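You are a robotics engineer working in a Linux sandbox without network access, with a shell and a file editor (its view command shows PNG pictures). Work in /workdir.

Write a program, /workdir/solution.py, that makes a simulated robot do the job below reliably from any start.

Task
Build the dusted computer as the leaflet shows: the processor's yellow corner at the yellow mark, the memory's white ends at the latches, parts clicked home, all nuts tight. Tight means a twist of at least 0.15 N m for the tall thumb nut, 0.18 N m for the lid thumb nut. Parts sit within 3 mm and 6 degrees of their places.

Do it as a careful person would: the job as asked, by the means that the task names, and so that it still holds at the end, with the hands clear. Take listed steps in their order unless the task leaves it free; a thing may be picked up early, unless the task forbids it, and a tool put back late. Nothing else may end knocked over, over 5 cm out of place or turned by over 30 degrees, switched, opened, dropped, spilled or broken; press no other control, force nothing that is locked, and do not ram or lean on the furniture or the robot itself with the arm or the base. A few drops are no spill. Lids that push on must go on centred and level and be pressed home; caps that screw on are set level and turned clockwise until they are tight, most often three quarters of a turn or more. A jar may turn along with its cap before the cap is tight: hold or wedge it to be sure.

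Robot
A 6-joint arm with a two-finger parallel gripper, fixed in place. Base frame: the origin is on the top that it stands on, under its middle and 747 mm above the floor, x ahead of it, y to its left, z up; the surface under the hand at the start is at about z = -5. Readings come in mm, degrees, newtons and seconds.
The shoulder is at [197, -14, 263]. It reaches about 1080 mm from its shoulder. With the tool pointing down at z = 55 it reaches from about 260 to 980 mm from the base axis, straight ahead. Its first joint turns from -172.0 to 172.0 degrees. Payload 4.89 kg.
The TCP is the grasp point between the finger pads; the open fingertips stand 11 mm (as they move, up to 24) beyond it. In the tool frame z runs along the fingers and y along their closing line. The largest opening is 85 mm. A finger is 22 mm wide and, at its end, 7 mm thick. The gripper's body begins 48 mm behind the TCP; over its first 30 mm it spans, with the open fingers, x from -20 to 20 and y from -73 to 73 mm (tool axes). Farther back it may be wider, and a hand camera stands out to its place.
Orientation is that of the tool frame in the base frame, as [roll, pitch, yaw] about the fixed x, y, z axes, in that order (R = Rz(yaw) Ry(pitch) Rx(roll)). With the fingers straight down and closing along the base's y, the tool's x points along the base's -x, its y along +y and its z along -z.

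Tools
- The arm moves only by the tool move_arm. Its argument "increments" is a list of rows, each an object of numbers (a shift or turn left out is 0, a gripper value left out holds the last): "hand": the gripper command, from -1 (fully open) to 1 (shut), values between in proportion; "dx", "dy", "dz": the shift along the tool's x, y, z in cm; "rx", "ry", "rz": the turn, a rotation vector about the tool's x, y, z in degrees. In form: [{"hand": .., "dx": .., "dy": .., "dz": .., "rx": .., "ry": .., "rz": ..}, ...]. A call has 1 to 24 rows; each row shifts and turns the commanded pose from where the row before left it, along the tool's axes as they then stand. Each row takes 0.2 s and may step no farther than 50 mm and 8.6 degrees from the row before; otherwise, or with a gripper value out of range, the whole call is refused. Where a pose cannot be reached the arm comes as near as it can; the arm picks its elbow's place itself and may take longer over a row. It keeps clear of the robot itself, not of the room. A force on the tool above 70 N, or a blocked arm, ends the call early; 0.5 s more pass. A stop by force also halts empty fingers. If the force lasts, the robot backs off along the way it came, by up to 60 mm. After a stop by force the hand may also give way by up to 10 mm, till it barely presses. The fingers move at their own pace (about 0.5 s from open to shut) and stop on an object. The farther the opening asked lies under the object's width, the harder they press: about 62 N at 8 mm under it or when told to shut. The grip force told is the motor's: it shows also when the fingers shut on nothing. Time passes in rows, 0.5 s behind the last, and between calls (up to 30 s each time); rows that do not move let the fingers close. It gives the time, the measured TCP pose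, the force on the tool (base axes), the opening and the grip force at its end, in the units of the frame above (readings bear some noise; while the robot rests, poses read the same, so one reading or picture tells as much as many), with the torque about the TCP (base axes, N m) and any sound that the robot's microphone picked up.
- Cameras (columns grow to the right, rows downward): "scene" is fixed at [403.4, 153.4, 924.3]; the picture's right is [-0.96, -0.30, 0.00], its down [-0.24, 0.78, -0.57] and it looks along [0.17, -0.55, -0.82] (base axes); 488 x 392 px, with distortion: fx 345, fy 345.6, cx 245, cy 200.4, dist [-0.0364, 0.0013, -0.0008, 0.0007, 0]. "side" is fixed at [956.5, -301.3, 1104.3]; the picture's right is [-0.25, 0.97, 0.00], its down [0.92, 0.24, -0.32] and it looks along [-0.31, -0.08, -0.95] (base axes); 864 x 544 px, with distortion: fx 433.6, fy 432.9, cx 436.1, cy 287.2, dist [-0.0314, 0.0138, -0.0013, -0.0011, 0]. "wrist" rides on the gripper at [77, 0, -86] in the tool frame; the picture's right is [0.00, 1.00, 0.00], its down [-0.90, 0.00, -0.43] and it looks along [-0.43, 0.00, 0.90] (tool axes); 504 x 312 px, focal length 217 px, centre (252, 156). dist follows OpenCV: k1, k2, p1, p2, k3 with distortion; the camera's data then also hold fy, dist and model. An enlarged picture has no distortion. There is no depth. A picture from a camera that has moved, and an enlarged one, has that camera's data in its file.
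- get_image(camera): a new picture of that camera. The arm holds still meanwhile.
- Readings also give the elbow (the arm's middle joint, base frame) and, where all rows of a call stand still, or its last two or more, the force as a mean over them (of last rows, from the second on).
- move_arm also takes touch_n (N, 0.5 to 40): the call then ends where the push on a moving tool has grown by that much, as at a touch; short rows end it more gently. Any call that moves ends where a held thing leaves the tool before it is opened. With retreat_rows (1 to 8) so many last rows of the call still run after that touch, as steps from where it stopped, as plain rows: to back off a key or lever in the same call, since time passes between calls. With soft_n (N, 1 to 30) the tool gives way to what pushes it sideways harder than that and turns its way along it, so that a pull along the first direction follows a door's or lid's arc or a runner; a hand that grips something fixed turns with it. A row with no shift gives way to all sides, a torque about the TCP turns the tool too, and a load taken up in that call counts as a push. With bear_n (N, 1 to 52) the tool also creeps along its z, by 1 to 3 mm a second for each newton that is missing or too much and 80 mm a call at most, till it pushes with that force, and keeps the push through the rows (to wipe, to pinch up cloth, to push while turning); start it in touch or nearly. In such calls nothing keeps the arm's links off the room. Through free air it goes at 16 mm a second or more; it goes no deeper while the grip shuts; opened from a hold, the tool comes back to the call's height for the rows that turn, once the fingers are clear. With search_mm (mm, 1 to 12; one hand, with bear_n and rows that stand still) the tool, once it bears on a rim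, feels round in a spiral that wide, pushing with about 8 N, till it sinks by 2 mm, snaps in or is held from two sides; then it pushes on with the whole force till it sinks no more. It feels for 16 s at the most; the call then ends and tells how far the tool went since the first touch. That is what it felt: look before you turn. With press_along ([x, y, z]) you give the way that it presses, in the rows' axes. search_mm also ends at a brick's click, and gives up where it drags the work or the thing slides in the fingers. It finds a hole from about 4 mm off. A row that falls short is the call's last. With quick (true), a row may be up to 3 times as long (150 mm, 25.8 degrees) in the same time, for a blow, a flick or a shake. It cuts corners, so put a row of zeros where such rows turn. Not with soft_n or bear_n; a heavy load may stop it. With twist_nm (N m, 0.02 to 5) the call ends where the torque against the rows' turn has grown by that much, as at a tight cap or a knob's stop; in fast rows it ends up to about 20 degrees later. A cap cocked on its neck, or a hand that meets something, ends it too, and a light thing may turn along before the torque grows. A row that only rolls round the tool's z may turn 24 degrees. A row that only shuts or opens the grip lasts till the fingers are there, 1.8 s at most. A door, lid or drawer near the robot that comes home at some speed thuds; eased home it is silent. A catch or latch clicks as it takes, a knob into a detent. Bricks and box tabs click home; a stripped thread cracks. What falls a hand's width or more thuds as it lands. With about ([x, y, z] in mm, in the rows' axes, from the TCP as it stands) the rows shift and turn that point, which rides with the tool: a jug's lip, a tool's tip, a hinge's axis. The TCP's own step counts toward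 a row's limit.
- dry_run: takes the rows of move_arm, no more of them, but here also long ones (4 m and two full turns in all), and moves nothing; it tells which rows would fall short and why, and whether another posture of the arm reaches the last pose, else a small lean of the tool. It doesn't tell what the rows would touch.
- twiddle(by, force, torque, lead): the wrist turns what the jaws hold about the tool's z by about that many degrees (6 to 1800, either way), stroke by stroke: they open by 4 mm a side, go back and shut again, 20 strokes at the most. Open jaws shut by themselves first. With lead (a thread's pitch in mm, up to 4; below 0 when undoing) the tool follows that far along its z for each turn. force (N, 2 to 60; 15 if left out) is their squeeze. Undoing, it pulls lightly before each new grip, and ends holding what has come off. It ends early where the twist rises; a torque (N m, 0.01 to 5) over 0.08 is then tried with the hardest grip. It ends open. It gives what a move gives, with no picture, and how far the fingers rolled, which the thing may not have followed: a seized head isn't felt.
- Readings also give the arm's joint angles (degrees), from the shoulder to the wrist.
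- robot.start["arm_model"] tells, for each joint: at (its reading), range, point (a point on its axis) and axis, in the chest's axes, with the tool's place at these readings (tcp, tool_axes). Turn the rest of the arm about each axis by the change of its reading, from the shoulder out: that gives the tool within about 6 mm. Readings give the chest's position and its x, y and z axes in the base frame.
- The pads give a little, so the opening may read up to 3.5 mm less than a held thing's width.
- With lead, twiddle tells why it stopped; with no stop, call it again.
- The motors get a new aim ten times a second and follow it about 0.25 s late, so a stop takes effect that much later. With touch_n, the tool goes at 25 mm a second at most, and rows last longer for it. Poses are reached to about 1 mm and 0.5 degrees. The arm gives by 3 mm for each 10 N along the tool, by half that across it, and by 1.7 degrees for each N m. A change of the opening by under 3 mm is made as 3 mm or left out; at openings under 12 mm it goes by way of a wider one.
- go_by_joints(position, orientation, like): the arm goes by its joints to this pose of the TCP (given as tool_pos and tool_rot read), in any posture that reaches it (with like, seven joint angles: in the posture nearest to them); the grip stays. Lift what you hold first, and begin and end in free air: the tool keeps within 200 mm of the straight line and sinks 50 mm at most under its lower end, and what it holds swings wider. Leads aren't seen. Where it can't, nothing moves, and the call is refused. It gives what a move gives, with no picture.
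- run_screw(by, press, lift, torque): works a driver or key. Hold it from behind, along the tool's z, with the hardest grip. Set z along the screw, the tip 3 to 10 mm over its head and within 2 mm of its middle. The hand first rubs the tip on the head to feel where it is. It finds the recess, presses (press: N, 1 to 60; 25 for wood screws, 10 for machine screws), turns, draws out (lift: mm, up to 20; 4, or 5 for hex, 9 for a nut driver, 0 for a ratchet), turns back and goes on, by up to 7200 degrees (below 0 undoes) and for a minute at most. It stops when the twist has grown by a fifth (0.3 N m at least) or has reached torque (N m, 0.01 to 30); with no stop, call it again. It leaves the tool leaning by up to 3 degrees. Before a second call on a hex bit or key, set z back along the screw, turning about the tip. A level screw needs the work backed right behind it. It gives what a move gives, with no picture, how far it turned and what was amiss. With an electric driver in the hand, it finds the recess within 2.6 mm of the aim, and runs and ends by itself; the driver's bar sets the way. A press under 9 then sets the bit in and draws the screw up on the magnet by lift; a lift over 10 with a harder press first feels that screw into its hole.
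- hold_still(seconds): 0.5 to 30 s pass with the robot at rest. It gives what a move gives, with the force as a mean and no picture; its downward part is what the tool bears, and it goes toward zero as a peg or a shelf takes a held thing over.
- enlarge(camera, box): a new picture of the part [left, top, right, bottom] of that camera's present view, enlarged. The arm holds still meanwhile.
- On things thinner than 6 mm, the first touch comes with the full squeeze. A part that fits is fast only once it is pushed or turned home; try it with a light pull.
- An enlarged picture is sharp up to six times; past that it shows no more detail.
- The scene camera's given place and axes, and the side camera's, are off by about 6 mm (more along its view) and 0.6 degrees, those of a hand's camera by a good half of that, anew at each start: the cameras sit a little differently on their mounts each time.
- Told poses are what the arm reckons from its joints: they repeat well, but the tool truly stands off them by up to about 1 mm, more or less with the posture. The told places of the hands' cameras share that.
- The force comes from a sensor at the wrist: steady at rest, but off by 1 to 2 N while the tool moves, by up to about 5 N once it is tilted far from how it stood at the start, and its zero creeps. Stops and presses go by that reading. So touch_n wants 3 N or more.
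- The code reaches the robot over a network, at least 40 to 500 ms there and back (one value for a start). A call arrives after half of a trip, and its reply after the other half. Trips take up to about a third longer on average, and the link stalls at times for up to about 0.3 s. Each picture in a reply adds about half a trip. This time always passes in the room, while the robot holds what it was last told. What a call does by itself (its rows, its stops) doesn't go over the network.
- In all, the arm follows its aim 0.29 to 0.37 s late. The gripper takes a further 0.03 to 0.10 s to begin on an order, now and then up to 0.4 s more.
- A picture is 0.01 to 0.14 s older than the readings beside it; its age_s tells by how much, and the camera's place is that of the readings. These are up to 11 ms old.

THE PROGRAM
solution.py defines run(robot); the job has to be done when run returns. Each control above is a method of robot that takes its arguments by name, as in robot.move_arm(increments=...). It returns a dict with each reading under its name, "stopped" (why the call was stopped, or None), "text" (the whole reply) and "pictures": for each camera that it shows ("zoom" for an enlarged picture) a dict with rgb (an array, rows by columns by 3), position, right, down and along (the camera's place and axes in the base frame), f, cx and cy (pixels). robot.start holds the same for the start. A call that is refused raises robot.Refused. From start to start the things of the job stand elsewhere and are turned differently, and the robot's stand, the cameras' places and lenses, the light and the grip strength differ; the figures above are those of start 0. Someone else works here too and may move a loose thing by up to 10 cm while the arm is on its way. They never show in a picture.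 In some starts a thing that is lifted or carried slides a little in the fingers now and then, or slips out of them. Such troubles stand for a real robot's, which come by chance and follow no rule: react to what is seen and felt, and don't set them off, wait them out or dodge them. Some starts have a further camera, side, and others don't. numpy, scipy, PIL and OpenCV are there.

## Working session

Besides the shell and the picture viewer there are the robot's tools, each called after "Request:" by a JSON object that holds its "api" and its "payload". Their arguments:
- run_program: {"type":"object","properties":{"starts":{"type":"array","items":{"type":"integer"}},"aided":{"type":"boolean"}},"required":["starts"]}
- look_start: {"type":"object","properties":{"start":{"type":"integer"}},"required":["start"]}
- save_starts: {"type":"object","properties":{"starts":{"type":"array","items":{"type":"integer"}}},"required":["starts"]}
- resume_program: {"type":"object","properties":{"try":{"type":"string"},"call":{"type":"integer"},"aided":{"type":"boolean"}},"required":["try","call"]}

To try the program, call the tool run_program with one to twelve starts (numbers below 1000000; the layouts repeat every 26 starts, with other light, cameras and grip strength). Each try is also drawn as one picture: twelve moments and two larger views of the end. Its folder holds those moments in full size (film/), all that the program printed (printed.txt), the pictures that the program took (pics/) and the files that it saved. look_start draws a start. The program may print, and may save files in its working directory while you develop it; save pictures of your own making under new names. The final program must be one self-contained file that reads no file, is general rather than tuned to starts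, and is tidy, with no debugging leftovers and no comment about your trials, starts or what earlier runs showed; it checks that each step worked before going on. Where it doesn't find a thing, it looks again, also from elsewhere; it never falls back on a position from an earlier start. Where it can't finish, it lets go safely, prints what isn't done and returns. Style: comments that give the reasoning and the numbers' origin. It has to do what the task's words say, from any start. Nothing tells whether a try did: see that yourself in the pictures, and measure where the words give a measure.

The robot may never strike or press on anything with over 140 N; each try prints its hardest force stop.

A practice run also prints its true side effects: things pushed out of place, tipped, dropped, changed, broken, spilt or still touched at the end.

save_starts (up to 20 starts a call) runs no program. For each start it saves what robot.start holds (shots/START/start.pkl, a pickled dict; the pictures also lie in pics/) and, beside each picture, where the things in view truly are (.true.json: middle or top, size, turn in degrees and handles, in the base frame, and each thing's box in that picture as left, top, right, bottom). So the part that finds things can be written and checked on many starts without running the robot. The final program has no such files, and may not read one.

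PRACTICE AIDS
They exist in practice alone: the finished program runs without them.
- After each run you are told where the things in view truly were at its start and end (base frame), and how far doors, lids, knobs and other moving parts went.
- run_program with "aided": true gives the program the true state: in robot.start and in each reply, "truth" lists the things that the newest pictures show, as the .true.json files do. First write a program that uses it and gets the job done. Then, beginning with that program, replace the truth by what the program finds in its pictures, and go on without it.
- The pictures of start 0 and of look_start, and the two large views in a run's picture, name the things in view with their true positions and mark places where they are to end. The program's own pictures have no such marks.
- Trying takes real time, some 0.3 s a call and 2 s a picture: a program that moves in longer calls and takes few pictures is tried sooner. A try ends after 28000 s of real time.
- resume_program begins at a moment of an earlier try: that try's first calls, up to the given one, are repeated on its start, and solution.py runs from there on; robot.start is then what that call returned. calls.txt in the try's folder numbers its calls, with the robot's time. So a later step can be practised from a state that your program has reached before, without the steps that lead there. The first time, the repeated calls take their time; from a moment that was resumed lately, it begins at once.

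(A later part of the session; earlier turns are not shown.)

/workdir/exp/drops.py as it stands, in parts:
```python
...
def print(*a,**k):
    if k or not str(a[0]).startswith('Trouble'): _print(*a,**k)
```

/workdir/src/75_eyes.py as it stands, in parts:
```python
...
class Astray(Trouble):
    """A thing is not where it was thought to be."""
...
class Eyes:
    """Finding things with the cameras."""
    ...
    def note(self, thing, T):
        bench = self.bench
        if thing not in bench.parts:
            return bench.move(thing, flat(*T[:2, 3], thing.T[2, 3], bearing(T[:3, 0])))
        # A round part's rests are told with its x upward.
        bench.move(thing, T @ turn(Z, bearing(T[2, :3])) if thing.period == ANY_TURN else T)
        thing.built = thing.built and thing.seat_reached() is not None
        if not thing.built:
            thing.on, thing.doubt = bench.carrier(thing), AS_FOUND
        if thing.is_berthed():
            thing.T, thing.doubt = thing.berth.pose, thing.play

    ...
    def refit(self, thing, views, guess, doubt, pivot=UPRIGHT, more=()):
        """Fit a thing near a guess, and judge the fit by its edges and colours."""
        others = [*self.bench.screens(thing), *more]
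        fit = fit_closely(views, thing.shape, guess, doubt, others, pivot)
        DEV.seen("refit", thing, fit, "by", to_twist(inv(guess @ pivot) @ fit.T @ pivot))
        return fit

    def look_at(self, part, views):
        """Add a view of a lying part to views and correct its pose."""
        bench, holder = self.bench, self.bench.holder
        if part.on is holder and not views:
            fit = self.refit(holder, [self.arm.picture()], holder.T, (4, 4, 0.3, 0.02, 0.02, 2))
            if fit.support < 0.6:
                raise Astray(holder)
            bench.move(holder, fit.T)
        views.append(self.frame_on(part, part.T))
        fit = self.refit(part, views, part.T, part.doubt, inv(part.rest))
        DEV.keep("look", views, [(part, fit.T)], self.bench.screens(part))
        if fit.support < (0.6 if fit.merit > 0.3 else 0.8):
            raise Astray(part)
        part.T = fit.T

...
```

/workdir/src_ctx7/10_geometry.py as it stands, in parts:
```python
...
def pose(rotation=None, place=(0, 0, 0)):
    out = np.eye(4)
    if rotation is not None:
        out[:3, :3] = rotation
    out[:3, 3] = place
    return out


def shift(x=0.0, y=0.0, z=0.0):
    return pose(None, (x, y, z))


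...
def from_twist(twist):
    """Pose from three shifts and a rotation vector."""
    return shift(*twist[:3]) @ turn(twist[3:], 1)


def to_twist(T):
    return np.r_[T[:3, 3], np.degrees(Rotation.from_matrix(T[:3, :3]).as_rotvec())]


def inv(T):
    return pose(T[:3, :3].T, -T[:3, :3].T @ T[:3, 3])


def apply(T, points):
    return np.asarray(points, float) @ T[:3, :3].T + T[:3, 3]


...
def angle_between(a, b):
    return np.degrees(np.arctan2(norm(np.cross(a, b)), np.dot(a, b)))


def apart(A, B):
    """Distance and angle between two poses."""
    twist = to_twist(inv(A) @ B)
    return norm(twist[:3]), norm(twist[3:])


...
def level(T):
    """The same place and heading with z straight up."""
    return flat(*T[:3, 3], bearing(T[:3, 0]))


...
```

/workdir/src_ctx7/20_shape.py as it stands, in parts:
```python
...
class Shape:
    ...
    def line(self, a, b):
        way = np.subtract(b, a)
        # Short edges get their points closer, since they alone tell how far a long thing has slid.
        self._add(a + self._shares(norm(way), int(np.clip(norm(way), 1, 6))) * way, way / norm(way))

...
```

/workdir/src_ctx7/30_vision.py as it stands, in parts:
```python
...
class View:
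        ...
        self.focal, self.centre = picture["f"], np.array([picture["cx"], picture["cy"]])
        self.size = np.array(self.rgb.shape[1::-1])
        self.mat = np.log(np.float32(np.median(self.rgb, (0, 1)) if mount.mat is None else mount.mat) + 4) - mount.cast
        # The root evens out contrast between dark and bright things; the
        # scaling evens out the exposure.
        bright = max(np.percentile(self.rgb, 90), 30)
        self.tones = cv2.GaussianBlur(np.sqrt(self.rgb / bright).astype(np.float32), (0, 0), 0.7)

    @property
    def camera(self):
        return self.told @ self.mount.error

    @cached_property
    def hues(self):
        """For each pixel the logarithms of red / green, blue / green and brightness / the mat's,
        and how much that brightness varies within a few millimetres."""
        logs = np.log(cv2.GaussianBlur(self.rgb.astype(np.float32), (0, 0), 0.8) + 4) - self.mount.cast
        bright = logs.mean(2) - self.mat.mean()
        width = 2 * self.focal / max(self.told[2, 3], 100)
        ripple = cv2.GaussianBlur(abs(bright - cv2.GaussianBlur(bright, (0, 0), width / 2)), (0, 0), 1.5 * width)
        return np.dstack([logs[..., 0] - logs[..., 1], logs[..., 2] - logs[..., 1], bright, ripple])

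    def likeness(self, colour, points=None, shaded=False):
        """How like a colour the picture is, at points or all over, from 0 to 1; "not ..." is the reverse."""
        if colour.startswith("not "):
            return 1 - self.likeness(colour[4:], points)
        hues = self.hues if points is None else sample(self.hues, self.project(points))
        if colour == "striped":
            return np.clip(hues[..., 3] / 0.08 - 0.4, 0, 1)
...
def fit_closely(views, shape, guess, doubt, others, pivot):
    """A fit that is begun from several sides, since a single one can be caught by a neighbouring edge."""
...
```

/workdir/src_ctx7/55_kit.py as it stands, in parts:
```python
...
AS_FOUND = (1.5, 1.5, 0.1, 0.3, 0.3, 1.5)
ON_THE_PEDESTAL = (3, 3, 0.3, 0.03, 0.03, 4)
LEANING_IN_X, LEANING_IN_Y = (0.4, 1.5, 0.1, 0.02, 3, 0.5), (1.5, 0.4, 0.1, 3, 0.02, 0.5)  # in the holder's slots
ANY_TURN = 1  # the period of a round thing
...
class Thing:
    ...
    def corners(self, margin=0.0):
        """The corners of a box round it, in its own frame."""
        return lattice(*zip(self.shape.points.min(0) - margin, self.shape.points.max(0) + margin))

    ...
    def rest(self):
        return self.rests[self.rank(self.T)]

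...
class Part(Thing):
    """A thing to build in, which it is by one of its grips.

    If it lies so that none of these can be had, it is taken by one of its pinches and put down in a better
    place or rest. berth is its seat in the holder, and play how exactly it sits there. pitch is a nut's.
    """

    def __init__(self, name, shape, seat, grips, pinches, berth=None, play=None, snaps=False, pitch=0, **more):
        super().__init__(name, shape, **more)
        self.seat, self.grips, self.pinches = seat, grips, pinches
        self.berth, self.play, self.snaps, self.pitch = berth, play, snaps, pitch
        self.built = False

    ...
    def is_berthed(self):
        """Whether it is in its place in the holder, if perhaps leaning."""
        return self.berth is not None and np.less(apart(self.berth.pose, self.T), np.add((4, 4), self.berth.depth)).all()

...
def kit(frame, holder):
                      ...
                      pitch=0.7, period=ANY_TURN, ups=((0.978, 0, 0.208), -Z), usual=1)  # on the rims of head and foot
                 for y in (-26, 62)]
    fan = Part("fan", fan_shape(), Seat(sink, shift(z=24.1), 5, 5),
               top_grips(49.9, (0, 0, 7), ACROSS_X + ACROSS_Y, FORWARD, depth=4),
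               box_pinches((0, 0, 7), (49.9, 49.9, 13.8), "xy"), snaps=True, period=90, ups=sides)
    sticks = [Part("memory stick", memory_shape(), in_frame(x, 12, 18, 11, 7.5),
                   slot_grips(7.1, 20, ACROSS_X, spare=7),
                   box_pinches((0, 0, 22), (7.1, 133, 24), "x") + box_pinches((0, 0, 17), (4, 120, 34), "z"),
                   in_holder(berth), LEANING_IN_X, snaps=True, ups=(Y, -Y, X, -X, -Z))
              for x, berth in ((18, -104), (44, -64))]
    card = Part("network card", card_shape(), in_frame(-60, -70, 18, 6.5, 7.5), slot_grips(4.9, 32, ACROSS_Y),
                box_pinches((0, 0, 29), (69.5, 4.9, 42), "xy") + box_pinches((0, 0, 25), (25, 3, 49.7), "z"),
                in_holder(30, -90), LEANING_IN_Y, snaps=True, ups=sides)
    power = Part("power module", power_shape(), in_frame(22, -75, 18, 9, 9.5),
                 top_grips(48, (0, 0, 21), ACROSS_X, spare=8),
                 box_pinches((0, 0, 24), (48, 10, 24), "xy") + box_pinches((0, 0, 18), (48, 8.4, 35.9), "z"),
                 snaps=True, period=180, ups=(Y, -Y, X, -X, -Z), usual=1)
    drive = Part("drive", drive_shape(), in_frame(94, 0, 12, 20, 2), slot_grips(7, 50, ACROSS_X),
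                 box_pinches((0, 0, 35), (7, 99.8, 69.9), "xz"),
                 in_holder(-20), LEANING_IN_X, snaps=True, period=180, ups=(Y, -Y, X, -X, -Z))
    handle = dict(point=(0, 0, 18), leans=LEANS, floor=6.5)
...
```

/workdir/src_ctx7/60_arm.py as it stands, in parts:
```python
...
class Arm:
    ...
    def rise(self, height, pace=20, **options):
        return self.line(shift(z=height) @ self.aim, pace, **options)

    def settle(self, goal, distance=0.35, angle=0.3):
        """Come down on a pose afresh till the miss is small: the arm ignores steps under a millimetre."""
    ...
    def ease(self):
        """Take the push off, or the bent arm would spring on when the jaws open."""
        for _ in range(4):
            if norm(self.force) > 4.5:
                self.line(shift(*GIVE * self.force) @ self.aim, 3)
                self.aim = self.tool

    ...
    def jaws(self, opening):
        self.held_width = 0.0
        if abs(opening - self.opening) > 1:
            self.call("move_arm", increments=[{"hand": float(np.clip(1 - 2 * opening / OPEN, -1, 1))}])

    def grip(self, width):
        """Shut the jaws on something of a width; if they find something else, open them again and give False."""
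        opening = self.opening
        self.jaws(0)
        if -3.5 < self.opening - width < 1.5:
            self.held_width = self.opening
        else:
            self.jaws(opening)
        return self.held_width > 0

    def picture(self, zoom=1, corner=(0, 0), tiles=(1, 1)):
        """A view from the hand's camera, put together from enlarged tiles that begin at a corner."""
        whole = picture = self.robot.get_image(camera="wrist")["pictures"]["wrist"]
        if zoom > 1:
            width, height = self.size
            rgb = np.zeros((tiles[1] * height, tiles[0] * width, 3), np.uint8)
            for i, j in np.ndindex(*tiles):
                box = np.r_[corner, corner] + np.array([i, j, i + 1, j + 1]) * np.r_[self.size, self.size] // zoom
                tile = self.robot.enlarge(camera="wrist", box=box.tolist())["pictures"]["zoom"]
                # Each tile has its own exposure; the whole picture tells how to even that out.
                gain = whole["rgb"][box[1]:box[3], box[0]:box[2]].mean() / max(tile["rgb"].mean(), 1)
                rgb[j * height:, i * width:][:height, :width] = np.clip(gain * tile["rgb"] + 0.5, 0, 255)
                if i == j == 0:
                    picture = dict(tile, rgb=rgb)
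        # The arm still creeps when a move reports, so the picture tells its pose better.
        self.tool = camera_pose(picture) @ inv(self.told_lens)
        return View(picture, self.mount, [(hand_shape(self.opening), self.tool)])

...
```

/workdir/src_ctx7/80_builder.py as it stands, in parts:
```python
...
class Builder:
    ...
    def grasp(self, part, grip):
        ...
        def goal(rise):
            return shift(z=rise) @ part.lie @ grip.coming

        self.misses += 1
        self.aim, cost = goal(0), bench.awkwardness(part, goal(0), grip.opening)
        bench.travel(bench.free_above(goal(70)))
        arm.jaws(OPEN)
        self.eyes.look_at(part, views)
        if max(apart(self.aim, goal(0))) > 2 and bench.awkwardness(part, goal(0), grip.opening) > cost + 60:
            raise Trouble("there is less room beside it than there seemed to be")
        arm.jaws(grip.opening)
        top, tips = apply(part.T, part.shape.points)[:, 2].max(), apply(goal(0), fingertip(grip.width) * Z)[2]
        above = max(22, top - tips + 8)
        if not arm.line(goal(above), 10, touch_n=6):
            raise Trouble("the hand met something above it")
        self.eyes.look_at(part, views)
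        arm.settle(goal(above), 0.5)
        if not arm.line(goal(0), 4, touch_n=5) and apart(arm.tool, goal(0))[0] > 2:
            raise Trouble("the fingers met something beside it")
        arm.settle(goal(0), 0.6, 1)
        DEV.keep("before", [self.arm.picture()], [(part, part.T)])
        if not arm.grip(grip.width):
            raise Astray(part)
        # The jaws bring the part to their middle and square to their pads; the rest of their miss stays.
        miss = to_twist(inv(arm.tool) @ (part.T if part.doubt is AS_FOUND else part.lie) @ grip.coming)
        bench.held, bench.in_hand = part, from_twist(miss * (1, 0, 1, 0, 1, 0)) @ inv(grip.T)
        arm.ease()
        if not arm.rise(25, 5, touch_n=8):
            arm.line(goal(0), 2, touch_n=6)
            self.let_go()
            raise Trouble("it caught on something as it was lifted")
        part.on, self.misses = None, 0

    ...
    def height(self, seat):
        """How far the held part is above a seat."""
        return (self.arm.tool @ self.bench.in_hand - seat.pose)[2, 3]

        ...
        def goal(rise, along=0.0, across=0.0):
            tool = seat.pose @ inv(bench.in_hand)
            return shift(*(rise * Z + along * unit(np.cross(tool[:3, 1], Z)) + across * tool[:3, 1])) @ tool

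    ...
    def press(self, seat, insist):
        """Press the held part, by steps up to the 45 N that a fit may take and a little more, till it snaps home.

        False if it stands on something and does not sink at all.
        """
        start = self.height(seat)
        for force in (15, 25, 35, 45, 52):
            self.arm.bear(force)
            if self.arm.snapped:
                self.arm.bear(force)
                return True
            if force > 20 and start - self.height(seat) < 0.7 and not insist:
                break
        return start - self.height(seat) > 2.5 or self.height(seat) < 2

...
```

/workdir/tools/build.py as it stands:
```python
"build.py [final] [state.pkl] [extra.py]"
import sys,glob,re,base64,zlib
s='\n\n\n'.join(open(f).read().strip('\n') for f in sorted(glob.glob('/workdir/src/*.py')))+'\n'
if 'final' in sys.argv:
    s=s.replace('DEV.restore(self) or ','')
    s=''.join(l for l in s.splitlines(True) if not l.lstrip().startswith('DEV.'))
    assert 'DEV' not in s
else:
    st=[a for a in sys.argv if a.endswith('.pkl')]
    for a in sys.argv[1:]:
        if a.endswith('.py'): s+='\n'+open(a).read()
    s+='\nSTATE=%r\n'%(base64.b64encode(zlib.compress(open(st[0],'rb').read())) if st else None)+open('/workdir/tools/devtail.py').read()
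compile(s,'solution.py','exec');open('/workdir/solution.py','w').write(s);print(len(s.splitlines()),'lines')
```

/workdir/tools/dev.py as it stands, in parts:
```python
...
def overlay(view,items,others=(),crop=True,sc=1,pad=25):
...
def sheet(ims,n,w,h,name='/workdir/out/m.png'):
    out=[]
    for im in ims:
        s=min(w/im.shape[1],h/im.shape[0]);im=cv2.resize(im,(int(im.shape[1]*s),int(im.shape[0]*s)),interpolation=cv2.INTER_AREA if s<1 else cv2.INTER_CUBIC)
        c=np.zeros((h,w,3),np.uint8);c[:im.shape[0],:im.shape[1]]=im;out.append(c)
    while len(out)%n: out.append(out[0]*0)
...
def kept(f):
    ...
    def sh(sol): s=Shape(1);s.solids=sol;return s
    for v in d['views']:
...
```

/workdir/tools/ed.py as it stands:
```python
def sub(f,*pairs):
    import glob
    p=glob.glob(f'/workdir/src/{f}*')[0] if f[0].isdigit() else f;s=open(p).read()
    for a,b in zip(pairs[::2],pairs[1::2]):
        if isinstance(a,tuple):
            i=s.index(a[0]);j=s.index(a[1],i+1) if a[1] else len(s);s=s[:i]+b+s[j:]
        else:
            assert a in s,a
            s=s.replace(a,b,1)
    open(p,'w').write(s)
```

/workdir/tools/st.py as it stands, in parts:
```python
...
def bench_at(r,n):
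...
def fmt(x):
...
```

```bash
cd /workdir && python3 - <<'E'
exec(open('/workdir/tools/ed.py').read())
sub('55',"LEANING_IN_X, LEANING_IN_Y = (0.4, 1.5, 0.1, 0.02, 3, 0.5), (1.5, 0.4, 0.1, 3, 0.02, 0.5)  # in the holder's slots",
"LEANING_IN_X, LEANING_IN_Y = (0.5, 1.5, 0.1, 0.02, 4, 0.5), (1.5, 0.5, 0.1, 4, 0.02, 0.5)  # in the holder's slots",
("    @property\n    def lie(self):","    @property\n    def middle"),
'''    @property
    def pivot(self):
        """The point about which it leans if it stands in a slot, with the axes of its rest."""
        return inv(self.rest) @ shift(z=10)

    @property
    def lie(self):
        """Its pose without the tilt that a fit, or the play in a slot, gives it."""
        if self.doubt is AS_FOUND and angle_between(self.rest[2, :3], self.T[2, :3]) > 2.5:
            return self.T
        return level(self.T @ self.pivot) @ inv(self.pivot)

''',
("    place or rest. berth is","        self.built = False"),
'''    place or rest. berth is its seat in the holder, and play how exactly it sits there. pitch is a nut's, and
    contacts is the height of a board's thin lower rim.
    """

    def __init__(self, name, shape, seat, grips, pinches, berth=None, play=None, snaps=False, pitch=0, contacts=0,
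                 **more):
        super().__init__(name, shape, **more)
        self.seat, self.grips, self.pinches = seat, grips, pinches
        self.berth, self.play, self.snaps, self.pitch, self.contacts = berth, play, snaps, pitch, contacts
''',
"LEANING_IN_X, snaps=True, ups=(Y, -Y, X, -X, -Z))\n              for","LEANING_IN_X, snaps=True, contacts=7.5, ups=(Y, -Y, X, -X, -Z))\n              for",
"LEANING_IN_Y, snaps=True, ups=sides","LEANING_IN_Y, snaps=True, contacts=8, ups=sides",
"        return self.berth is not None and np.less(apart(self.berth.pose, self.T), np.add((4, 4), self.berth.depth)).all()",
"""        if self.berth is None:
            return False
        distance, angle = apart(self.berth.pose @ self.pivot, self.T @ self.pivot)
        return distance < 4 and angle < 4 + 1.5 * self.berth.depth""")
sub('75',"            thing.T, thing.doubt = thing.berth.pose, thing.play",
"""            berth = thing.berth.pose @ thing.pivot
            play = to_twist(inv(berth) @ thing.T @ thing.pivot) * np.greater(thing.play, 1)
            thing.T, thing.doubt = berth @ from_twist(play) @ inv(thing.pivot), thing.play""",
"fit = self.refit(part, views, part.T, part.doubt, inv(part.rest))","fit = self.refit(part, views, part.T, part.doubt, part.pivot)")
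sub('60',("    def grip(self, width):","    def picture"),
'''    def grip(self, *widths):
        """Shut the jaws and give which of some widths they have found; if none, open them again."""
        opening = self.opening
        self.jaws(0)
        for width in widths:
            if -3.5 < self.opening - width < 1.5:
                self.held_width = self.opening
                return width
        return self.jaws(opening)

''')
sub('80',"        arm.jaws(grip.opening)\n        top, tips",
"""        sway = abs((apply(part.T, part.corners()) - apply(part.lie, part.corners())) @ goal(0)[:3, 1]).max()
        arm.jaws(grip.opening + 2 * max(sway - 1, 0))  # the jaws set a leaning part straight as they shut
        top, tips""",
"        arm.settle(goal(above), 0.5)\n","        arm.settle(goal(above), 0.5)\n        unladen = arm.force[2]\n",
("        if not arm.grip(grip.width):\n            raise Astray(part)","            arm.line(goal(0), 2, touch_n=6)"),
'''        # A finger may pass over a board's thin contacts; then the jaws hold its body.
        width = arm.grip(grip.width, grip.width - part.contacts * abs(grip.T[2, 1]))
        if not width:
            raise Astray(part)
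        # The jaws bring the part to their middle and square to their pads; the rest of their miss stays.
        miss = to_twist(inv(arm.tool) @ (part.T if part.doubt is AS_FOUND else part.lie) @ grip.coming)
        bench.held = part
        bench.in_hand = from_twist(miss * (1, 0, 1, 0, 1, 0)) @ inv(grip.T) @ shift(z=(width - grip.width) / 2)
        arm.ease()
        # The lid weighs under 3 N and no other part over 1 N, so with 2 N more something else hangs on it.
        if not arm.rise(25, 5, touch_n=8) or unladen - arm.force[2] > (5.5 if part is bench.lid else 3.5):
''',
"if force > 20 and start - self.height(seat) < 0.7 and not insist:","if force > 20 and start > 2 and start - self.height(seat) < 0.7 and not insist:")
E
cat > /tmp/a.py <<'E'
exec(open('/workdir/tools/st.py').read())
b=bench_at('032_start114',921);p=b.parts[5];e=Eyes(b);p.missing=False
T=pose(Rotation.from_euler('xyz',[-0.2,-13.6,-177.4],degrees=True).as_matrix(),(574.2,-66.5,1.8))
e.note(p,T);print(fmt(p.T),p.doubt,fmt(inv(p.berth.pose)@p.lie))
V,it,ot=kept('runs/032_start114/v0925_look.pkl')
for G in (p.T,p.berth.pose):
  f=fit_closely(V,p.shape,G,p.doubt,ot,p.pivot);print(fmt(f.T),f.support,f.merit)
E
python3 /tmp/a.py; python3 tools/build.py
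```

```text
<573.5 -66.6 2.5|0.0 -13.6 -177.4> (0.5, 1.5, 0.1, 0.02, 4, 0.5) <0.0 1.7 0.0|-0.0 -0.0 -0.0>
<573.4 -66.2 2.5|0.0 -14.7 -177.6> 0.9038461538461539 0.8249340252234386
<575.8 -64.5 2.2|0.0 0.3 -177.5> 0.5555555555555556 0.17047388686074152
2476 lines
```

Request:
{"api": "run_program", "payload": {"starts": [114,117,120,123,125,129], "aided": true}}

```text
start 114: the program ran to its end; ended at 1485 s after 1253 calls; force stops 0; side effects: none; picture: runs/036_start114/film.png
truly, at the start (base frame, mm): computer frame middle [771.0, -91.0, 51.0], turned -97.0 degrees; processor middle [383.0, -112.0, 26.0], turned -178.0 degrees; heat sink middle [1080.0, 62.0, 14.0], turned -69.0 degrees; window lid middle [1088.0, -98.0, 13.0], turned 180.0 degrees; tall thumb nut middle [597.0, 65.0, 9.0], turned 10.0 degrees; tall thumb nut middle [625.0, 113.0, 9.0], turned -5.0 degrees; cooling fan middle [837.0, 115.0, 6.0], turned -76.0 degrees; memory stick middle [575.0, -65.0, 19.0], turned -178.0 degrees; memory stick middle [535.0, -66.0, 19.0], turned -178.0 degrees; network card middle [440.0, -70.0, 27.0], turned 92.0 degrees; power module middle [296.0, -179.0, 4.0], turned 64.0 degrees; solid state drive middle [491.0, -68.0, 37.0], turned -178.0 degrees; lid thumb nut middle [508.0, 128.0, 6.0], turned -109.0 degrees; lid thumb nut middle [319.0, 75.0, 6.0], turned -38.0 degrees; parts holder middle [471.0, -69.0, 11.0], turned -178.0 degrees; leaflet middle [650.0, -391.0, 131.0], turned 177.0 degrees
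truly, at the end (base frame, mm): computer frame middle [771.0, -92.0, 51.0], turned -96.0 degrees; processor middle [793.0, -54.0, 22.0], turned -96.0 degrees; heat sink middle [794.0, -54.0, 39.0], turned 83.0 degrees; window lid middle [771.0, -92.0, 103.0], turned -96.0 degrees; tall thumb nut middle [837.0, -59.0, 45.0], turned -90.0 degrees; tall thumb nut middle [749.0, -49.0, 46.0], turned 168.0 degrees; cooling fan middle [794.0, -54.0, 55.0], turned -97.0 degrees; memory stick middle [781.0, -111.0, 34.0], turned -96.0 degrees; memory stick middle [778.0, -137.0, 34.0], turned -97.0 degrees; network card middle [708.0, -24.0, 42.0], turned -97.0 degrees; power module middle [694.0, -105.0, 35.0], turned 84.0 degrees; solid state drive middle [760.0, -185.0, 46.0], turned -96.0 degrees; lid thumb nut middle [847.0, -221.0, 100.0], turned 124.0 degrees; lid thumb nut middle [695.0, 38.0, 100.0], turned -125.0 degrees; parts holder middle [470.0, -69.0, 11.0], turned -178.0 degrees; leaflet middle [650.0, -391.0, 131.0], turned 177.0 degrees
Trouble with the lid: it does not go into its place.
Trouble with the lid nut: the lid nut was not where it should be.
The computer is built.

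start 117: the program ran to its end; ended at 2098 s after 1855 calls; force stops 0; side effects: none; picture: runs/036_start117/film.png
truly, at the start (base frame, mm): computer frame middle [701.0, -133.0, 44.0], turned 93.0 degrees; processor middle [370.0, -237.0, 19.0], turned -178.0 degrees; heat sink middle [1015.0, 10.0, 7.0], turned -177.0 degrees; window lid middle [1057.0, -169.0, 6.0], turned 179.0 degrees; tall thumb nut middle [608.0, 43.0, 2.0], turned 69.0 degrees; tall thumb nut middle [524.0, -17.0, 2.0], turned 166.0 degrees; cooling fan middle [860.0, 13.0, -1.0], turned 172.0 degrees; memory stick middle [563.0, -191.0, 12.0], turned -178.0 degrees; memory stick middle [523.0, -192.0, 12.0], turned -178.0 degrees; network card middle [427.0, -195.0, 20.0], turned 92.0 degrees; power module middle [448.0, -335.0, -3.0], turned 106.0 degrees; solid state drive middle [479.0, -194.0, 30.0], turned -178.0 degrees; lid thumb nut middle [476.0, -77.0, -1.0], turned -173.0 degrees; lid thumb nut middle [472.0, -1.0, -1.0], turned -66.0 degrees; parts holder middle [459.0, -194.0, 4.0], turned -178.0 degrees; leaflet middle [718.0, -423.0, 124.0], turned -176.0 degrees
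truly, at the end (base frame, mm): computer frame middle [699.0, -133.0, 44.0], turned 93.0 degrees; processor middle [683.0, -174.0, 15.0], turned 93.0 degrees; heat sink middle [683.0, -175.0, 32.0], turned 93.0 degrees; window lid middle [698.0, -134.0, 96.0], turned 93.0 degrees; tall thumb nut middle [727.0, -172.0, 39.0], turned -54.0 degrees; tall thumb nut middle [639.0, -176.0, 38.0], turned -153.0 degrees; cooling fan middle [682.0, -175.0, 48.0], turned -177.0 degrees; memory stick middle [686.0, -116.0, 27.0], turned 93.0 degrees; memory stick middle [684.0, -90.0, 27.0], turned 93.0 degrees; network card middle [771.0, -190.0, 35.0], turned 94.0 degrees; power module middle [772.0, -107.0, 28.0], turned 93.0 degrees; solid state drive middle [694.0, -39.0, 39.0], turned -87.0 degrees; lid thumb nut middle [795.0, -248.0, 93.0], turned 87.0 degrees; lid thumb nut middle [602.0, -18.0, 93.0], turned -93.0 degrees; leaflet middle [718.0, -423.0, 124.0], turned -176.0 degrees; parts holder middle [457.0, -193.0, 4.0], turned -177.0 degrees
Trouble with the tall nut: it slipped out of the fingers.
Trouble with the memory stick: there is less room beside it than there seemed to be.
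Trouble with the memory stick: it does not go into its place.
Trouble with the memory stick: it does not go into its place.
Trouble with the memory stick: the memory stick was not where it should be.
solution.py:2311: UserWarning: Gimbal lock detected. Setting third angle to zero since it is not possible to uniquely determine all angles.
  DEV.log("way", _, self.grip.T, self.seat.T)
Trouble with the power module: the power module was not where it should be.
Trouble with the power module: the fingers met something beside it.
The computer is built.

start 120: the program ran to its end; ended at 1506 s after 1184 calls; force stops 0; side effects: none; picture: runs/036_start120/film.png
truly, at the start (base frame, mm): computer frame middle [743.0, -289.0, 45.0], turned 168.0 degrees; processor middle [339.0, -282.0, 20.0], turned 176.0 degrees; heat sink middle [1071.0, -90.0, 8.0], turned -130.0 degrees; window lid middle [1062.0, -288.0, 7.0], turned 179.0 degrees; tall thumb nut middle [694.0, -55.0, 4.0], turned -159.0 degrees; tall thumb nut middle [633.0, -29.0, 4.0], turned 63.0 degrees; cooling fan middle [767.0, -54.0, 0.0], turned -21.0 degrees; memory stick middle [536.0, -255.0, 13.0], turned 176.0 degrees; memory stick middle [496.0, -252.0, 13.0], turned 176.0 degrees; network card middle [401.0, -246.0, 21.0], turned 86.0 degrees; power module middle [366.0, -361.0, -1.0], turned 75.0 degrees; solid state drive middle [452.0, -249.0, 31.0], turned 176.0 degrees; lid thumb nut middle [597.0, -96.0, 1.0], turned -7.0 degrees; lid thumb nut middle [466.0, -102.0, 1.0], turned 86.0 degrees; parts holder middle [432.0, -248.0, 6.0], turned 176.0 degrees; leaflet middle [629.0, -545.0, 126.0], turned -179.0 degrees
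truly, at the end (base frame, mm): computer frame middle [744.0, -289.0, 45.0], turned 168.0 degrees; processor middle [780.0, -315.0, 16.0], turned 169.0 degrees; heat sink middle [781.0, -316.0, 34.0], turned 168.0 degrees; window lid middle [743.0, -290.0, 97.0], turned 168.0 degrees; tall thumb nut middle [789.0, -272.0, 40.0], turned -45.0 degrees; tall thumb nut middle [771.0, -358.0, 40.0], turned 175.0 degrees; cooling fan middle [781.0, -316.0, 50.0], turned -12.0 degrees; memory stick middle [724.0, -297.0, 28.0], turned 169.0 degrees; memory stick middle [699.0, -292.0, 28.0], turned 168.0 degrees; network card middle [817.0, -232.0, 36.0], turned 169.0 degrees; power module middle [738.0, -211.0, 29.0], turned 169.0 degrees; solid state drive middle [652.0, -270.0, 40.0], turned 169.0 degrees; lid thumb nut middle [880.0, -225.0, 95.0], turned -89.0 degrees; lid thumb nut middle [609.0, -353.0, 95.0], turned 14.0 degrees; leaflet middle [629.0, -545.0, 126.0], turned -179.0 degrees
The computer is built.

start 123: the program ran to its end; ended at 1760 s after 1206 calls; force stops 0; side effects: none; picture: runs/036_start123/film.png
truly, at the start (base frame, mm): computer frame middle [748.0, -277.0, 52.0], turned -89.0 degrees; processor middle [403.0, -355.0, 27.0], turned 179.0 degrees; heat sink middle [818.0, -63.0, 15.0], turned -35.0 degrees; window lid middle [1050.0, -292.0, 14.0], turned -4.0 degrees; tall thumb nut middle [457.0, -169.0, 11.0], turned 81.0 degrees; tall thumb nut middle [529.0, -187.0, 11.0], turned -28.0 degrees; cooling fan middle [970.0, -100.0, 7.0], turned -136.0 degrees; memory stick middle [597.0, -318.0, 20.0], turned 179.0 degrees; memory stick middle [557.0, -317.0, 20.0], turned 179.0 degrees; network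 card middle [462.0, -316.0, 28.0], turned 89.0 degrees; power module middle [629.0, -82.0, 6.0], turned -120.0 degrees; solid state drive middle [513.0, -316.0, 38.0], turned 179.0 degrees; lid thumb nut middle [400.0, -159.0, 8.0], turned 81.0 degrees; lid thumb nut middle [381.0, -84.0, 8.0], turned -176.0 degrees; parts holder middle [493.0, -316.0, 13.0], turned 179.0 degrees
truly, at the end (base frame, mm): computer frame middle [748.0, -277.0, 52.0], turned -89.0 degrees; processor middle [765.0, -237.0, 23.0], turned -89.0 degrees; heat sink middle [765.0, -237.0, 41.0], turned -89.0 degrees; window lid middle [748.0, -278.0, 104.0], turned -89.0 degrees; tall thumb nut middle [809.0, -236.0, 47.0], turned -60.0 degrees; tall thumb nut middle [721.0, -238.0, 47.0], turned 85.0 degrees; cooling fan middle [765.0, -237.0, 57.0], turned -179.0 degrees; memory stick middle [760.0, -295.0, 35.0], turned -89.0 degrees; memory stick middle [761.0, -321.0, 35.0], turned -89.0 degrees; network card middle [677.0, -218.0, 43.0], turned -89.0 degrees; power module middle [673.0, -301.0, 36.0], turned 91.0 degrees; solid state drive middle [750.0, -371.0, 47.0], turned -89.0 degrees; lid thumb nut middle [655.0, -159.0, 101.0], turned -3.0 degrees; lid thumb nut middle [840.0, -395.0, 101.0], turned 71.0 degrees; parts holder middle [493.0, -316.0, 13.0], turned 179.0 degrees
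Trouble with the tall nut: it slipped out of the fingers.
Trouble with the tall nut: it slipped out of the fingers.
Trouble with the drive: it slipped out of the fingers.
Trouble with the lid nut: it slipped out of the fingers.
The computer is built.

start 125: the program ran to its end; ended at 1387 s after 1028 calls; force stops 0; side effects: none; picture: runs/036_start125/film.png
truly, at the start (base frame, mm): computer frame middle [760.0, -250.0, 45.0], turned -97.0 degrees; processor middle [375.0, -344.0, 20.0], turned -178.0 degrees; heat sink middle [1048.0, -13.0, 8.0], turned 97.0 degrees; window lid middle [1043.0, -249.0, 7.0], turned 8.0 degrees; tall thumb nut middle [604.0, -66.0, 4.0], turned -145.0 degrees; tall thumb nut middle [578.0, -135.0, 4.0], turned 98.0 degrees; cooling fan middle [940.0, -89.0, 0.0], turned 48.0 degrees; memory stick middle [568.0, -298.0, 13.0], turned -178.0 degrees; memory stick middle [528.0, -299.0, 13.0], turned -178.0 degrees; network card middle [432.0, -303.0, 21.0], turned 92.0 degrees; power module middle [520.0, -131.0, -2.0], turned -102.0 degrees; solid state drive middle [484.0, -301.0, 31.0], turned -178.0 degrees; lid thumb nut middle [517.0, -51.0, 0.0], turned 33.0 degrees; lid thumb nut middle [378.0, -82.0, 0.0], turned -85.0 degrees
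truly, at the end (base frame, mm): computer frame middle [760.0, -250.0, 45.0], turned -97.0 degrees; processor middle [783.0, -212.0, 16.0], turned -96.0 degrees; heat sink middle [784.0, -212.0, 34.0], turned 83.0 degrees; window lid middle [761.0, -249.0, 97.0], turned 84.0 degrees; tall thumb nut middle [827.0, -217.0, 40.0], turned -83.0 degrees; tall thumb nut middle [739.0, -207.0, 41.0], turned 92.0 degrees; cooling fan middle [784.0, -212.0, 50.0], turned -7.0 degrees; memory stick middle [770.0, -269.0, 28.0], turned -96.0 degrees; memory stick middle [767.0, -295.0, 28.0], turned -96.0 degrees; network card middle [698.0, -182.0, 36.0], turned -96.0 degrees; power module middle [683.0, -263.0, 29.0], turned 83.0 degrees; solid state drive middle [750.0, -343.0, 40.0], turned -97.0 degrees; lid thumb nut middle [685.0, -120.0, 94.0], turned 9.0 degrees; lid thumb nut middle [836.0, -380.0, 94.0], turned 161.0 degrees; parts holder middle [462.0, -301.0, 5.0], turned -178.0 degrees
The computer is built.

start 129: the program ran to its end; ended at 1413 s after 1182 calls; force stops 0; side effects: none; picture: runs/036_start129/film.png
truly, at the start (base frame, mm): computer frame middle [751.0, -145.0, 50.0], turned -87.0 degrees; processor middle [422.0, -252.0, 25.0], turned -174.0 degrees; heat sink middle [649.0, 56.0, 13.0], turned 9.0 degrees; window lid middle [1023.0, -127.0, 12.0], turned 14.0 degrees; tall thumb nut middle [580.0, -21.0, 8.0], turned 84.0 degrees; tall thumb nut middle [519.0, 3.0, 8.0], turned 154.0 degrees; cooling fan middle [1106.0, 90.0, 5.0], turned -42.0 degrees; memory stick middle [610.0, -191.0, 18.0], turned -174.0 degrees; memory stick middle [570.0, -195.0, 18.0], turned -174.0 degrees; network card middle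 [475.0, -206.0, 26.0], turned 96.0 degrees; power module middle [462.0, -78.0, 3.0], turned -178.0 degrees; solid state drive middle [526.0, -200.0, 36.0], turned -174.0 degrees; lid thumb nut middle [440.0, -9.0, 5.0], turned 74.0 degrees; lid thumb nut middle [339.0, 8.0, 5.0], turned -148.0 degrees
truly, at the end (base frame, mm): computer frame middle [750.0, -145.0, 50.0], turned -87.0 degrees; processor middle [766.0, -104.0, 21.0], turned -87.0 degrees; heat sink middle [767.0, -103.0, 38.0], turned -87.0 degrees; window lid middle [750.0, -144.0, 102.0], turned 93.0 degrees; tall thumb nut middle [810.0, -101.0, 44.0], turned -66.0 degrees; tall thumb nut middle [722.0, -106.0, 45.0], turned 159.0 degrees; cooling fan middle [767.0, -103.0, 54.0], turned -87.0 degrees; memory stick middle [763.0, -162.0, 33.0], turned -87.0 degrees; memory stick middle [765.0, -188.0, 33.0], turned -87.0 degrees; network card middle [677.0, -89.0, 41.0], turned -87.0 degrees; power module middle [677.0, -171.0, 34.0], turned 93.0 degrees; solid state drive middle [756.0, -239.0, 45.0], turned -87.0 degrees; lid thumb nut middle [654.0, -30.0, 99.0], turned 10.0 degrees; lid thumb nut middle [847.0, -259.0, 99.0], turned 147.0 degrees; parts holder middle [506.0, -202.0, 10.0], turned -174.0 degrees
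Trouble with the memory stick: the memory stick was not where it should be.
The computer is built.
```

```bash
cd /workdir; grep -n "TROUBLE" runs/036*/log.txt | grep -v slipped | cut -c1-140; n=$(grep -n "TROUBLE lid it" runs/036_start114/log.txt | cut -d: -f1); awk -v n=$n 'NR>n-150 && NR<n+60' runs/036_start114/log.txt | grep "height\|refit frame\|in hand\|touch_n=3.5\|TROUBLE\|===\|way\|refit lid" | awk '/refit lid/{c++; if(c%3!=1) next} {print}' | cut -c1-170 | head -70
```

```text
runs/036_start114/log.txt:824:938 TROUBLE lid it does not go into its place
runs/036_start114/log.txt:871:1009 TROUBLE lid nut the lid nut was not where it should be
runs/036_start117/log.txt:546:641 TROUBLE memory stick there is less room beside it than there seemed to be
runs/036_start117/log.txt:712:841 TROUBLE memory stick it does not go into its place
runs/036_start117/log.txt:861:1019 TROUBLE memory stick it does not go into its place
runs/036_start117/log.txt:1009:1196 TROUBLE memory stick the memory stick was not where it should be
runs/036_start117/log.txt:1157:1366 TROUBLE power module the power module was not where it should be
runs/036_start117/log.txt:1182:1419 TROUBLE power module the fingers met something beside it
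runs/036_start129/log.txt:474:681 TROUBLE memory stick the memory stick was not where it should be
801 height 0 1.65
808 ===== lid real 897
808 way 46.41 <-9.6 -0.0 33.0|180.0 35.0 180.0> <0.0 0.0 90.0|0.0 0.0 180.0>
810 refit lid <1089.2 -98.2 -0.9|-0.1 -0.0 -0.2> sup 0.92 534 merit 0.91 err [1.15 -0.23 0.10] by [0.26 -1.26 -0.24 -0.05 0.02 -0.23]
824 refit lid <771.1 -88.1 128.2|0.1 -0.1 83.6> sup 0.82 381 merit 0.30 err [1.16 4.89 0.18] by [-1.43 -0.18 6.83 -0.00 -0.37 -0.10]
824 in hand 1
824 refit frame <771.8 -91.7 -1.1|0.1 -0.1 -96.4> sup 0.67 433 merit 0.38 err [1.69 -0.61 -0.11] by [-0.22 1.05 -0.02 0.00 -0.00 0.04]
830 refit lid <771.3 -95.2 108.2|0.1 -0.1 83.6> sup 0.87 379 merit 0.31 err [1.31 1.80 0.22] by [2.30 -0.00 -1.63 -0.01 -0.03 -0.01]
830 in hand 0
830 refit frame <771.4 -91.7 -1.0|0.1 -0.1 -96.4> sup 0.74 483 merit 0.31 err [1.37 -0.59 0.03] by [0.02 -0.32 0.14 0.00 -0.00 -0.01]
834   . move_ 22 touch_n=3.50 t1011 <-0.7 -0.1 103.9|-0.0 0.0 -179.9> F [-1.90 0.90 -2.60] w 16.10 56.60 stopped in row 7: the force on the tool changed by as much as was
834 height 0 13.91
840 refit lid <771.5 -92.4 107.7|-0.1 0.2 83.8> sup 0.84 381 merit 0.25 err [1.45 4.64 0.68] by [0.06 -0.01 -0.05 -0.00 -0.00 -0.00]
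840 in hand 0
840 refit frame <771.5 -91.6 -0.8|0.1 -0.1 -96.4> sup 0.75 476 merit 0.37 err [1.45 -0.55 0.21] by [-0.04 0.08 0.18 0.00 -0.00 0.00]
842   . move_ 22 touch_n=3.50 t1018 <-0.0 -0.2 103.6|-0.0 0.0 -179.9> F [-1.50 0.90 -1.20] w 16.10 56.50 stopped in row 5: the force on the tool changed by as much as was
842 height 1 13.63
848 refit lid <772.1 -92.4 108.5|-0.1 0.2 83.7> sup 0.85 378 merit 0.34 err [2.05 4.67 0.50] by [0.52 -0.02 -0.38 -0.00 -0.00 0.01]
848 in hand 0
848 refit frame <771.9 -91.7 -0.7|0.1 -0.1 -96.4> sup 0.72 484 merit 0.32 err [1.78 -0.62 0.26] by [0.03 0.33 0.04 0.00 -0.00 -0.03]
850   . move_ 22 touch_n=3.50 t1024 <-0.7 0.1 103.7|-0.0 0.0 -179.9> F [-1.70 0.50 -1.30] w 16.10 56.10 stopped in row 5: the force on the tool changed by as much as was 
850 height 2 13.69
856 refit lid <771.7 -96.1 108.2|-0.1 0.2 83.3> sup 0.89 381 merit 0.29 err [0.63 0.99 0.21] by [3.16 0.07 -2.15 -0.01 -0.04 -0.06]
856 in hand 0
856 refit frame <771.5 -91.6 -0.8|0.1 -0.1 -96.4> sup 0.77 488 merit 0.25 err [1.44 -0.54 0.16] by [-0.04 -0.35 -0.09 0.00 -0.00 0.01]
865   . move_ 21 touch_n=3.50 t1040 <1.3 0.1 104.0|-0.0 0.1 -180.0> F [-1.50 1.00 -2.00] w 16.10 56.70 stopped in row 6: the force on the tool changed by as much as was a
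865 height 3 13.96
871 refit lid <771.3 -96.8 107.7|-0.3 0.4 83.7> sup 0.89 385 merit 0.35 err [0.28 0.30 0.73] by [3.96 0.07 -2.70 -0.00 -0.06 -0.08]
871 in hand 0
871 refit frame <771.5 -91.6 -0.8|0.1 -0.1 -96.4> sup 0.78 483 merit 0.36 err [1.42 -0.52 0.18] by [-0.02 -0.03 0.02 0.00 -0.00 -0.01]
880   . move_ 22 touch_n=3.50 t1056 <-0.6 0.1 103.8|-0.1 -0.1 180.0> F [-1.80 0.90 -2.30] w 16.10 56.30 stopped in row 7: the force on the tool changed by as much as was 
880 height 4 13.78
886 refit lid <770.9 -97.0 108.1|-0.3 0.1 83.7> sup 0.90 383 merit 0.44 err [0.79 0.00 0.10] by [3.91 0.06 -2.70 -0.01 -0.06 -0.08]
886 in hand 0
886 refit frame <771.4 -91.6 -1.1|0.1 -0.1 -96.4> sup 0.80 483 merit 0.18 err [1.36 -0.49 -0.12] by [-0.03 -0.07 -0.30 0.00 -0.00 -0.02]
895   . move_ 21 touch_n=3.50 t1072 <-0.2 0.6 104.2|0.3 0.1 179.8> F [-1.90 0.70 -1.90] w 16.10 56.80 stopped in row 6: the force on the tool changed by as much as was as
895 height 5 14.24
901 refit lid <771.2 -92.0 107.6|-0.1 -0.1 83.9> sup 0.85 381 merit 0.31 err [1.19 4.95 0.56] by [-0.01 0.02 -0.01 -0.01 -0.02 -0.01]
901 in hand 0
901 refit frame <771.6 -91.5 -0.9|0.1 -0.1 -96.4> sup 0.78 471 merit 0.35 err [1.49 -0.41 0.14] by [-0.09 0.12 0.26 0.00 -0.00 -0.00]
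910   . move_ 21 touch_n=3.50 t1088 <-1.5 0.5 103.8|-0.2 -0.1 -179.9> F [-1.80 0.60 -3.10] w 16.10 56.80 stopped in row 7: the force on the tool changed by as much as was
910 height 6 13.84
916 refit lid <771.0 -96.4 107.6|-0.0 0.5 83.8> sup 0.87 382 merit 0.28 err [0.97 0.74 0.65] by [3.43 0.05 -2.37 -0.01 -0.03 -0.02]
916 in hand 0
916 refit frame <771.6 -91.7 -0.8|0.1 -0.1 -96.4> sup 0.78 487 merit 0.37 err [1.47 -0.64 0.24] by [0.23 0.00 0.10 0.00 -0.00 0.01]
921   . move_ 21 touch_n=3.50 t1099 <1.5 -0.3 103.6|-0.1 0.0 -179.9> F [-2.00 1.20 -2.50] w 16.10 56.20 stopped in row 6: the force on the tool changed by as much as was 
921 height 7 13.59
927 refit lid <771.5 -95.6 108.5|-0.1 0.1 83.7> sup 0.86 378 merit 0.35 err [1.51 1.48 0.46] by [2.44 0.04 -1.72 -0.01 -0.02 -0.01]
927 in hand 0
927 refit frame <771.7 -91.7 -0.9|0.1 -0.1 -96.4> sup 0.78 486 merit 0.29 err [1.63 -0.59 0.12] by [-0.07 0.15 -0.12 0.00 -0.00 -0.00]
929   . move_ 22 touch_n=3.50 t1106 <-2.4 0.7 103.9|-0.0 0.0 180.0> F [-1.50 1.00 -2.90] w 16.10 57.00 stopped in row 6: the force on the tool changed by as much as was a
929 height 8 13.92
935 refit lid <770.9 -96.6 107.5|-0.2 0.1 83.7> sup 0.89 384 merit 0.40 err [0.82 0.42 0.54] by [3.95 0.09 -2.72 -0.01 -0.06 -0.09]
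935 in hand 0
935 refit frame <771.8 -91.6 -0.9|0.1 -0.1 -96.4> sup 0.78 478 merit 0.25 err [1.66 -0.46 0.11] by [-0.14 0.01 -0.00 0.00 -0.00 0.03]
938   . move_ 22 touch_n=3.50 t1114 <1.9 0.2 103.7|-0.0 0.0 179.9> F [-2.50 0.60 -2.40] w 16.10 56.80 stopped in row 6: the force on the tool changed by as much as was as
938 height 9 13.73
938 TROUBLE lid it does not go into its place
938 ===== lid real 1034
975 ===== stock real 1059
982 refit lid <771.6 -96.2 128.7|-0.1 -0.3 83.7> sup 0.85 429 merit 0.45 err [0.60 -0.26 0.68] by [6.62 0.04 1.11 0.01 -0.36 -0.07]
982 in hand 1
982 refit frame <771.9 -91.8 -0.9|0.1 -0.1 -96.4> sup 0.71 433 merit 0.46 err [1.84 -0.73 0.08] by [0.25 0.21 -0.03 0.00 -0.00 0.03]
988 refit lid <771.7 -92.5 107.6|-0.2 0.4 83.7> sup 0.87 429 merit 0.28 err [0.63 -0.37 0.55] by [0.07 0.07 -0.06 0.01 -0.02 -0.03]
988 in hand 0
988 refit frame <771.5 -91.8 -1.0|0.1 -0.1 -96.4> sup 0.73 476 merit 0.45 err [1.42 -0.65 0.05] by [-0.04 -0.43 -0.03 0.00 -0.00 -0.03]
997   . move_ 21 touch_n=3.50 t1174 <0.0 -0.1 90.1|0.1 -0.1 -180.0> F [-1.80 0.50 -2.50] w 16.10 56.80 stopped in row 19: the force on the tool changed by as much as was 
997 height 0 0.06
1005 refit lid <771.4 -92.0 88.8|-0.3 0.2 83.7> sup 0.92 536 merit 0.59 err [0.32 0.05 -0.17] by [-0.42 -0.10 -0.22 -0.18 0.05 0.07]
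1005 ===== lid nut real 1105
```

```bash
cd /workdir && cat > /tmp/a.py <<'E'
exec(open('/workdir/tools/st.py').read())
ims=[]
for n in (824,886):
    V,it,ot=kept(f'runs/036_start114/v{n:04d}_seat.pkl');ims.append(overlay(V[0],it[:1],[],crop=False))
sheet(ims,2,800,750)
E
python3 /tmp/a.py; grep "^824 \|^886 " runs/036_start114/log.txt | cut -c1-170; cat tools/inhand.py | head -50; cat tools/slides.py | head -30
```

```text
824 refit lid <770.1 -92.7 133.4|0.1 0.3 83.5> sup 0.14 327 merit 0.04 err [0.16 0.41 5.35] by [-0.65 0.32 -0.00 0.00 -0.00 -0.01]
824 refit lid <771.1 -88.1 128.2|0.1 -0.1 83.6> sup 0.82 381 merit 0.30 err [1.16 4.89 0.18] by [-1.43 -0.18 6.83 -0.00 -0.37 -0.10]
824 refit lid <771.1 -88.1 128.2|0.1 -0.1 83.6> sup 0.84 381 merit 0.31 err [1.15 4.92 0.18] by [-1.46 -0.17 6.85 -0.00 -0.38 -0.11]
824 in hand 1
824 refit frame <771.8 -91.7 -1.1|0.1 -0.1 -96.4> sup 0.67 433 merit 0.38 err [1.69 -0.61 -0.11] by [-0.22 1.05 -0.02 0.00 -0.00 0.04]
886 refit lid <771.4 -92.3 108.1|-0.2 0.1 83.6> sup 0.83 381 merit 0.37 err [1.40 4.72 0.10] by [-0.02 -0.02 -0.00 -0.01 -0.00 0.00]
886 refit lid <770.9 -97.0 108.1|-0.3 0.1 83.7> sup 0.90 383 merit 0.44 err [0.79 0.00 0.10] by [3.91 0.06 -2.70 -0.01 -0.06 -0.08]
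886 refit lid <770.8 -97.0 108.1|-0.3 0.1 83.7> sup 0.89 384 merit 0.44 err [0.79 -0.00 0.10] by [3.91 0.06 -2.70 -0.01 -0.06 -0.08]
886 in hand 0
886 refit frame <771.4 -91.6 -1.1|0.1 -0.1 -96.4> sup 0.80 483 merit 0.18 err [1.36 -0.49 -0.12] by [-0.03 -0.07 -0.30 0.00 -0.00 -0.02]
exec(open('/workdir/tools/dev.py').read())
import re,os
def P(s): v=list(map(float,s.replace('|',' ').split()));return pose(Rotation.from_euler('xyz',v[3:],degrees=True).as_matrix(),v[:3])
def held_cases(pat='027'):
    for f in sorted(glob.glob(f'/workdir/runs/{pat}*/log.txt')):
        fresh=False
        for l in open(f):
            if ' way ' in l: fresh=True
            m=re.match(r'(\d+) refit (.*?) <(.*)> sup ([\d.]+)',l)
            if m and fresh:
                g=f[:-7]+'v%04d_seat.pkl'%int(m[1])
                if os.path.exists(g):
                    fresh=False
                    if float(m[4])<.5: continue
                    V,items,others=kept(g);hs,tool=V[0].blinds[0];op=2*(-hs.solids[0][0][1]-3.6)
                    T=P(m[3]);yield g.split('start')[1][:-9],m[2],V[0],items[0][0],T,inv(T)@tool@shift(z=fingertip(op)-5),others
#CUT
import collections
R=collections.defaultdict(list)
for tag,name,v,s,T,pads,others in held_cases():
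    o=[]
    for g in (.5,1,2.2):
        b=max(np.percentile(v.rgb,90),30)
        v.tones=cv2.GaussianBlur(((v.rgb/b)**g).astype(np.float32),(0,0),.7)*(1 if g<2 else 2)
        f=fit_edges([v],s,T,(3,.3,3,.02,3,.2),.8,others,pads);o.append(np.r_[to_twist(inv(T@pads)@f.T@pads)[[0,2,4]],f.support])
    R[name].append(o)
for n,o in R.items():
    o=np.array(o);print(n,len(o))
    for k in range(3): print('   ',o[:,k].mean(0),o[:,k].std(0)[:3])
import re,glob,sys
for f in sorted(glob.glob(f'/workdir/runs/{sys.argv[1]}*/log.txt')):
    L=[l for l in open(f) if ' refit ' in l];G={}
    for l in L:
        m=re.match(r'(\d+) refit (.*?) <.*sup ([\d.]+) (\d+) .*?(err \[.*?\])? by (\[.*\])',l);G.setdefault((m[1],m[2]),[]).append((float(m[3]),m[5],m[6]))
    for k,v in G.items():
        if len(v)==3 and max(v)[0]>v[0][0]+.06 and not('start6' in f and k[1]=='drive'):
            b=v[2] if v[2][0]>v[1][0]+.06 else v[1];print(f.split('start')[1][:-8],*k,v[0][0],v[0][1],'->',*b)
```

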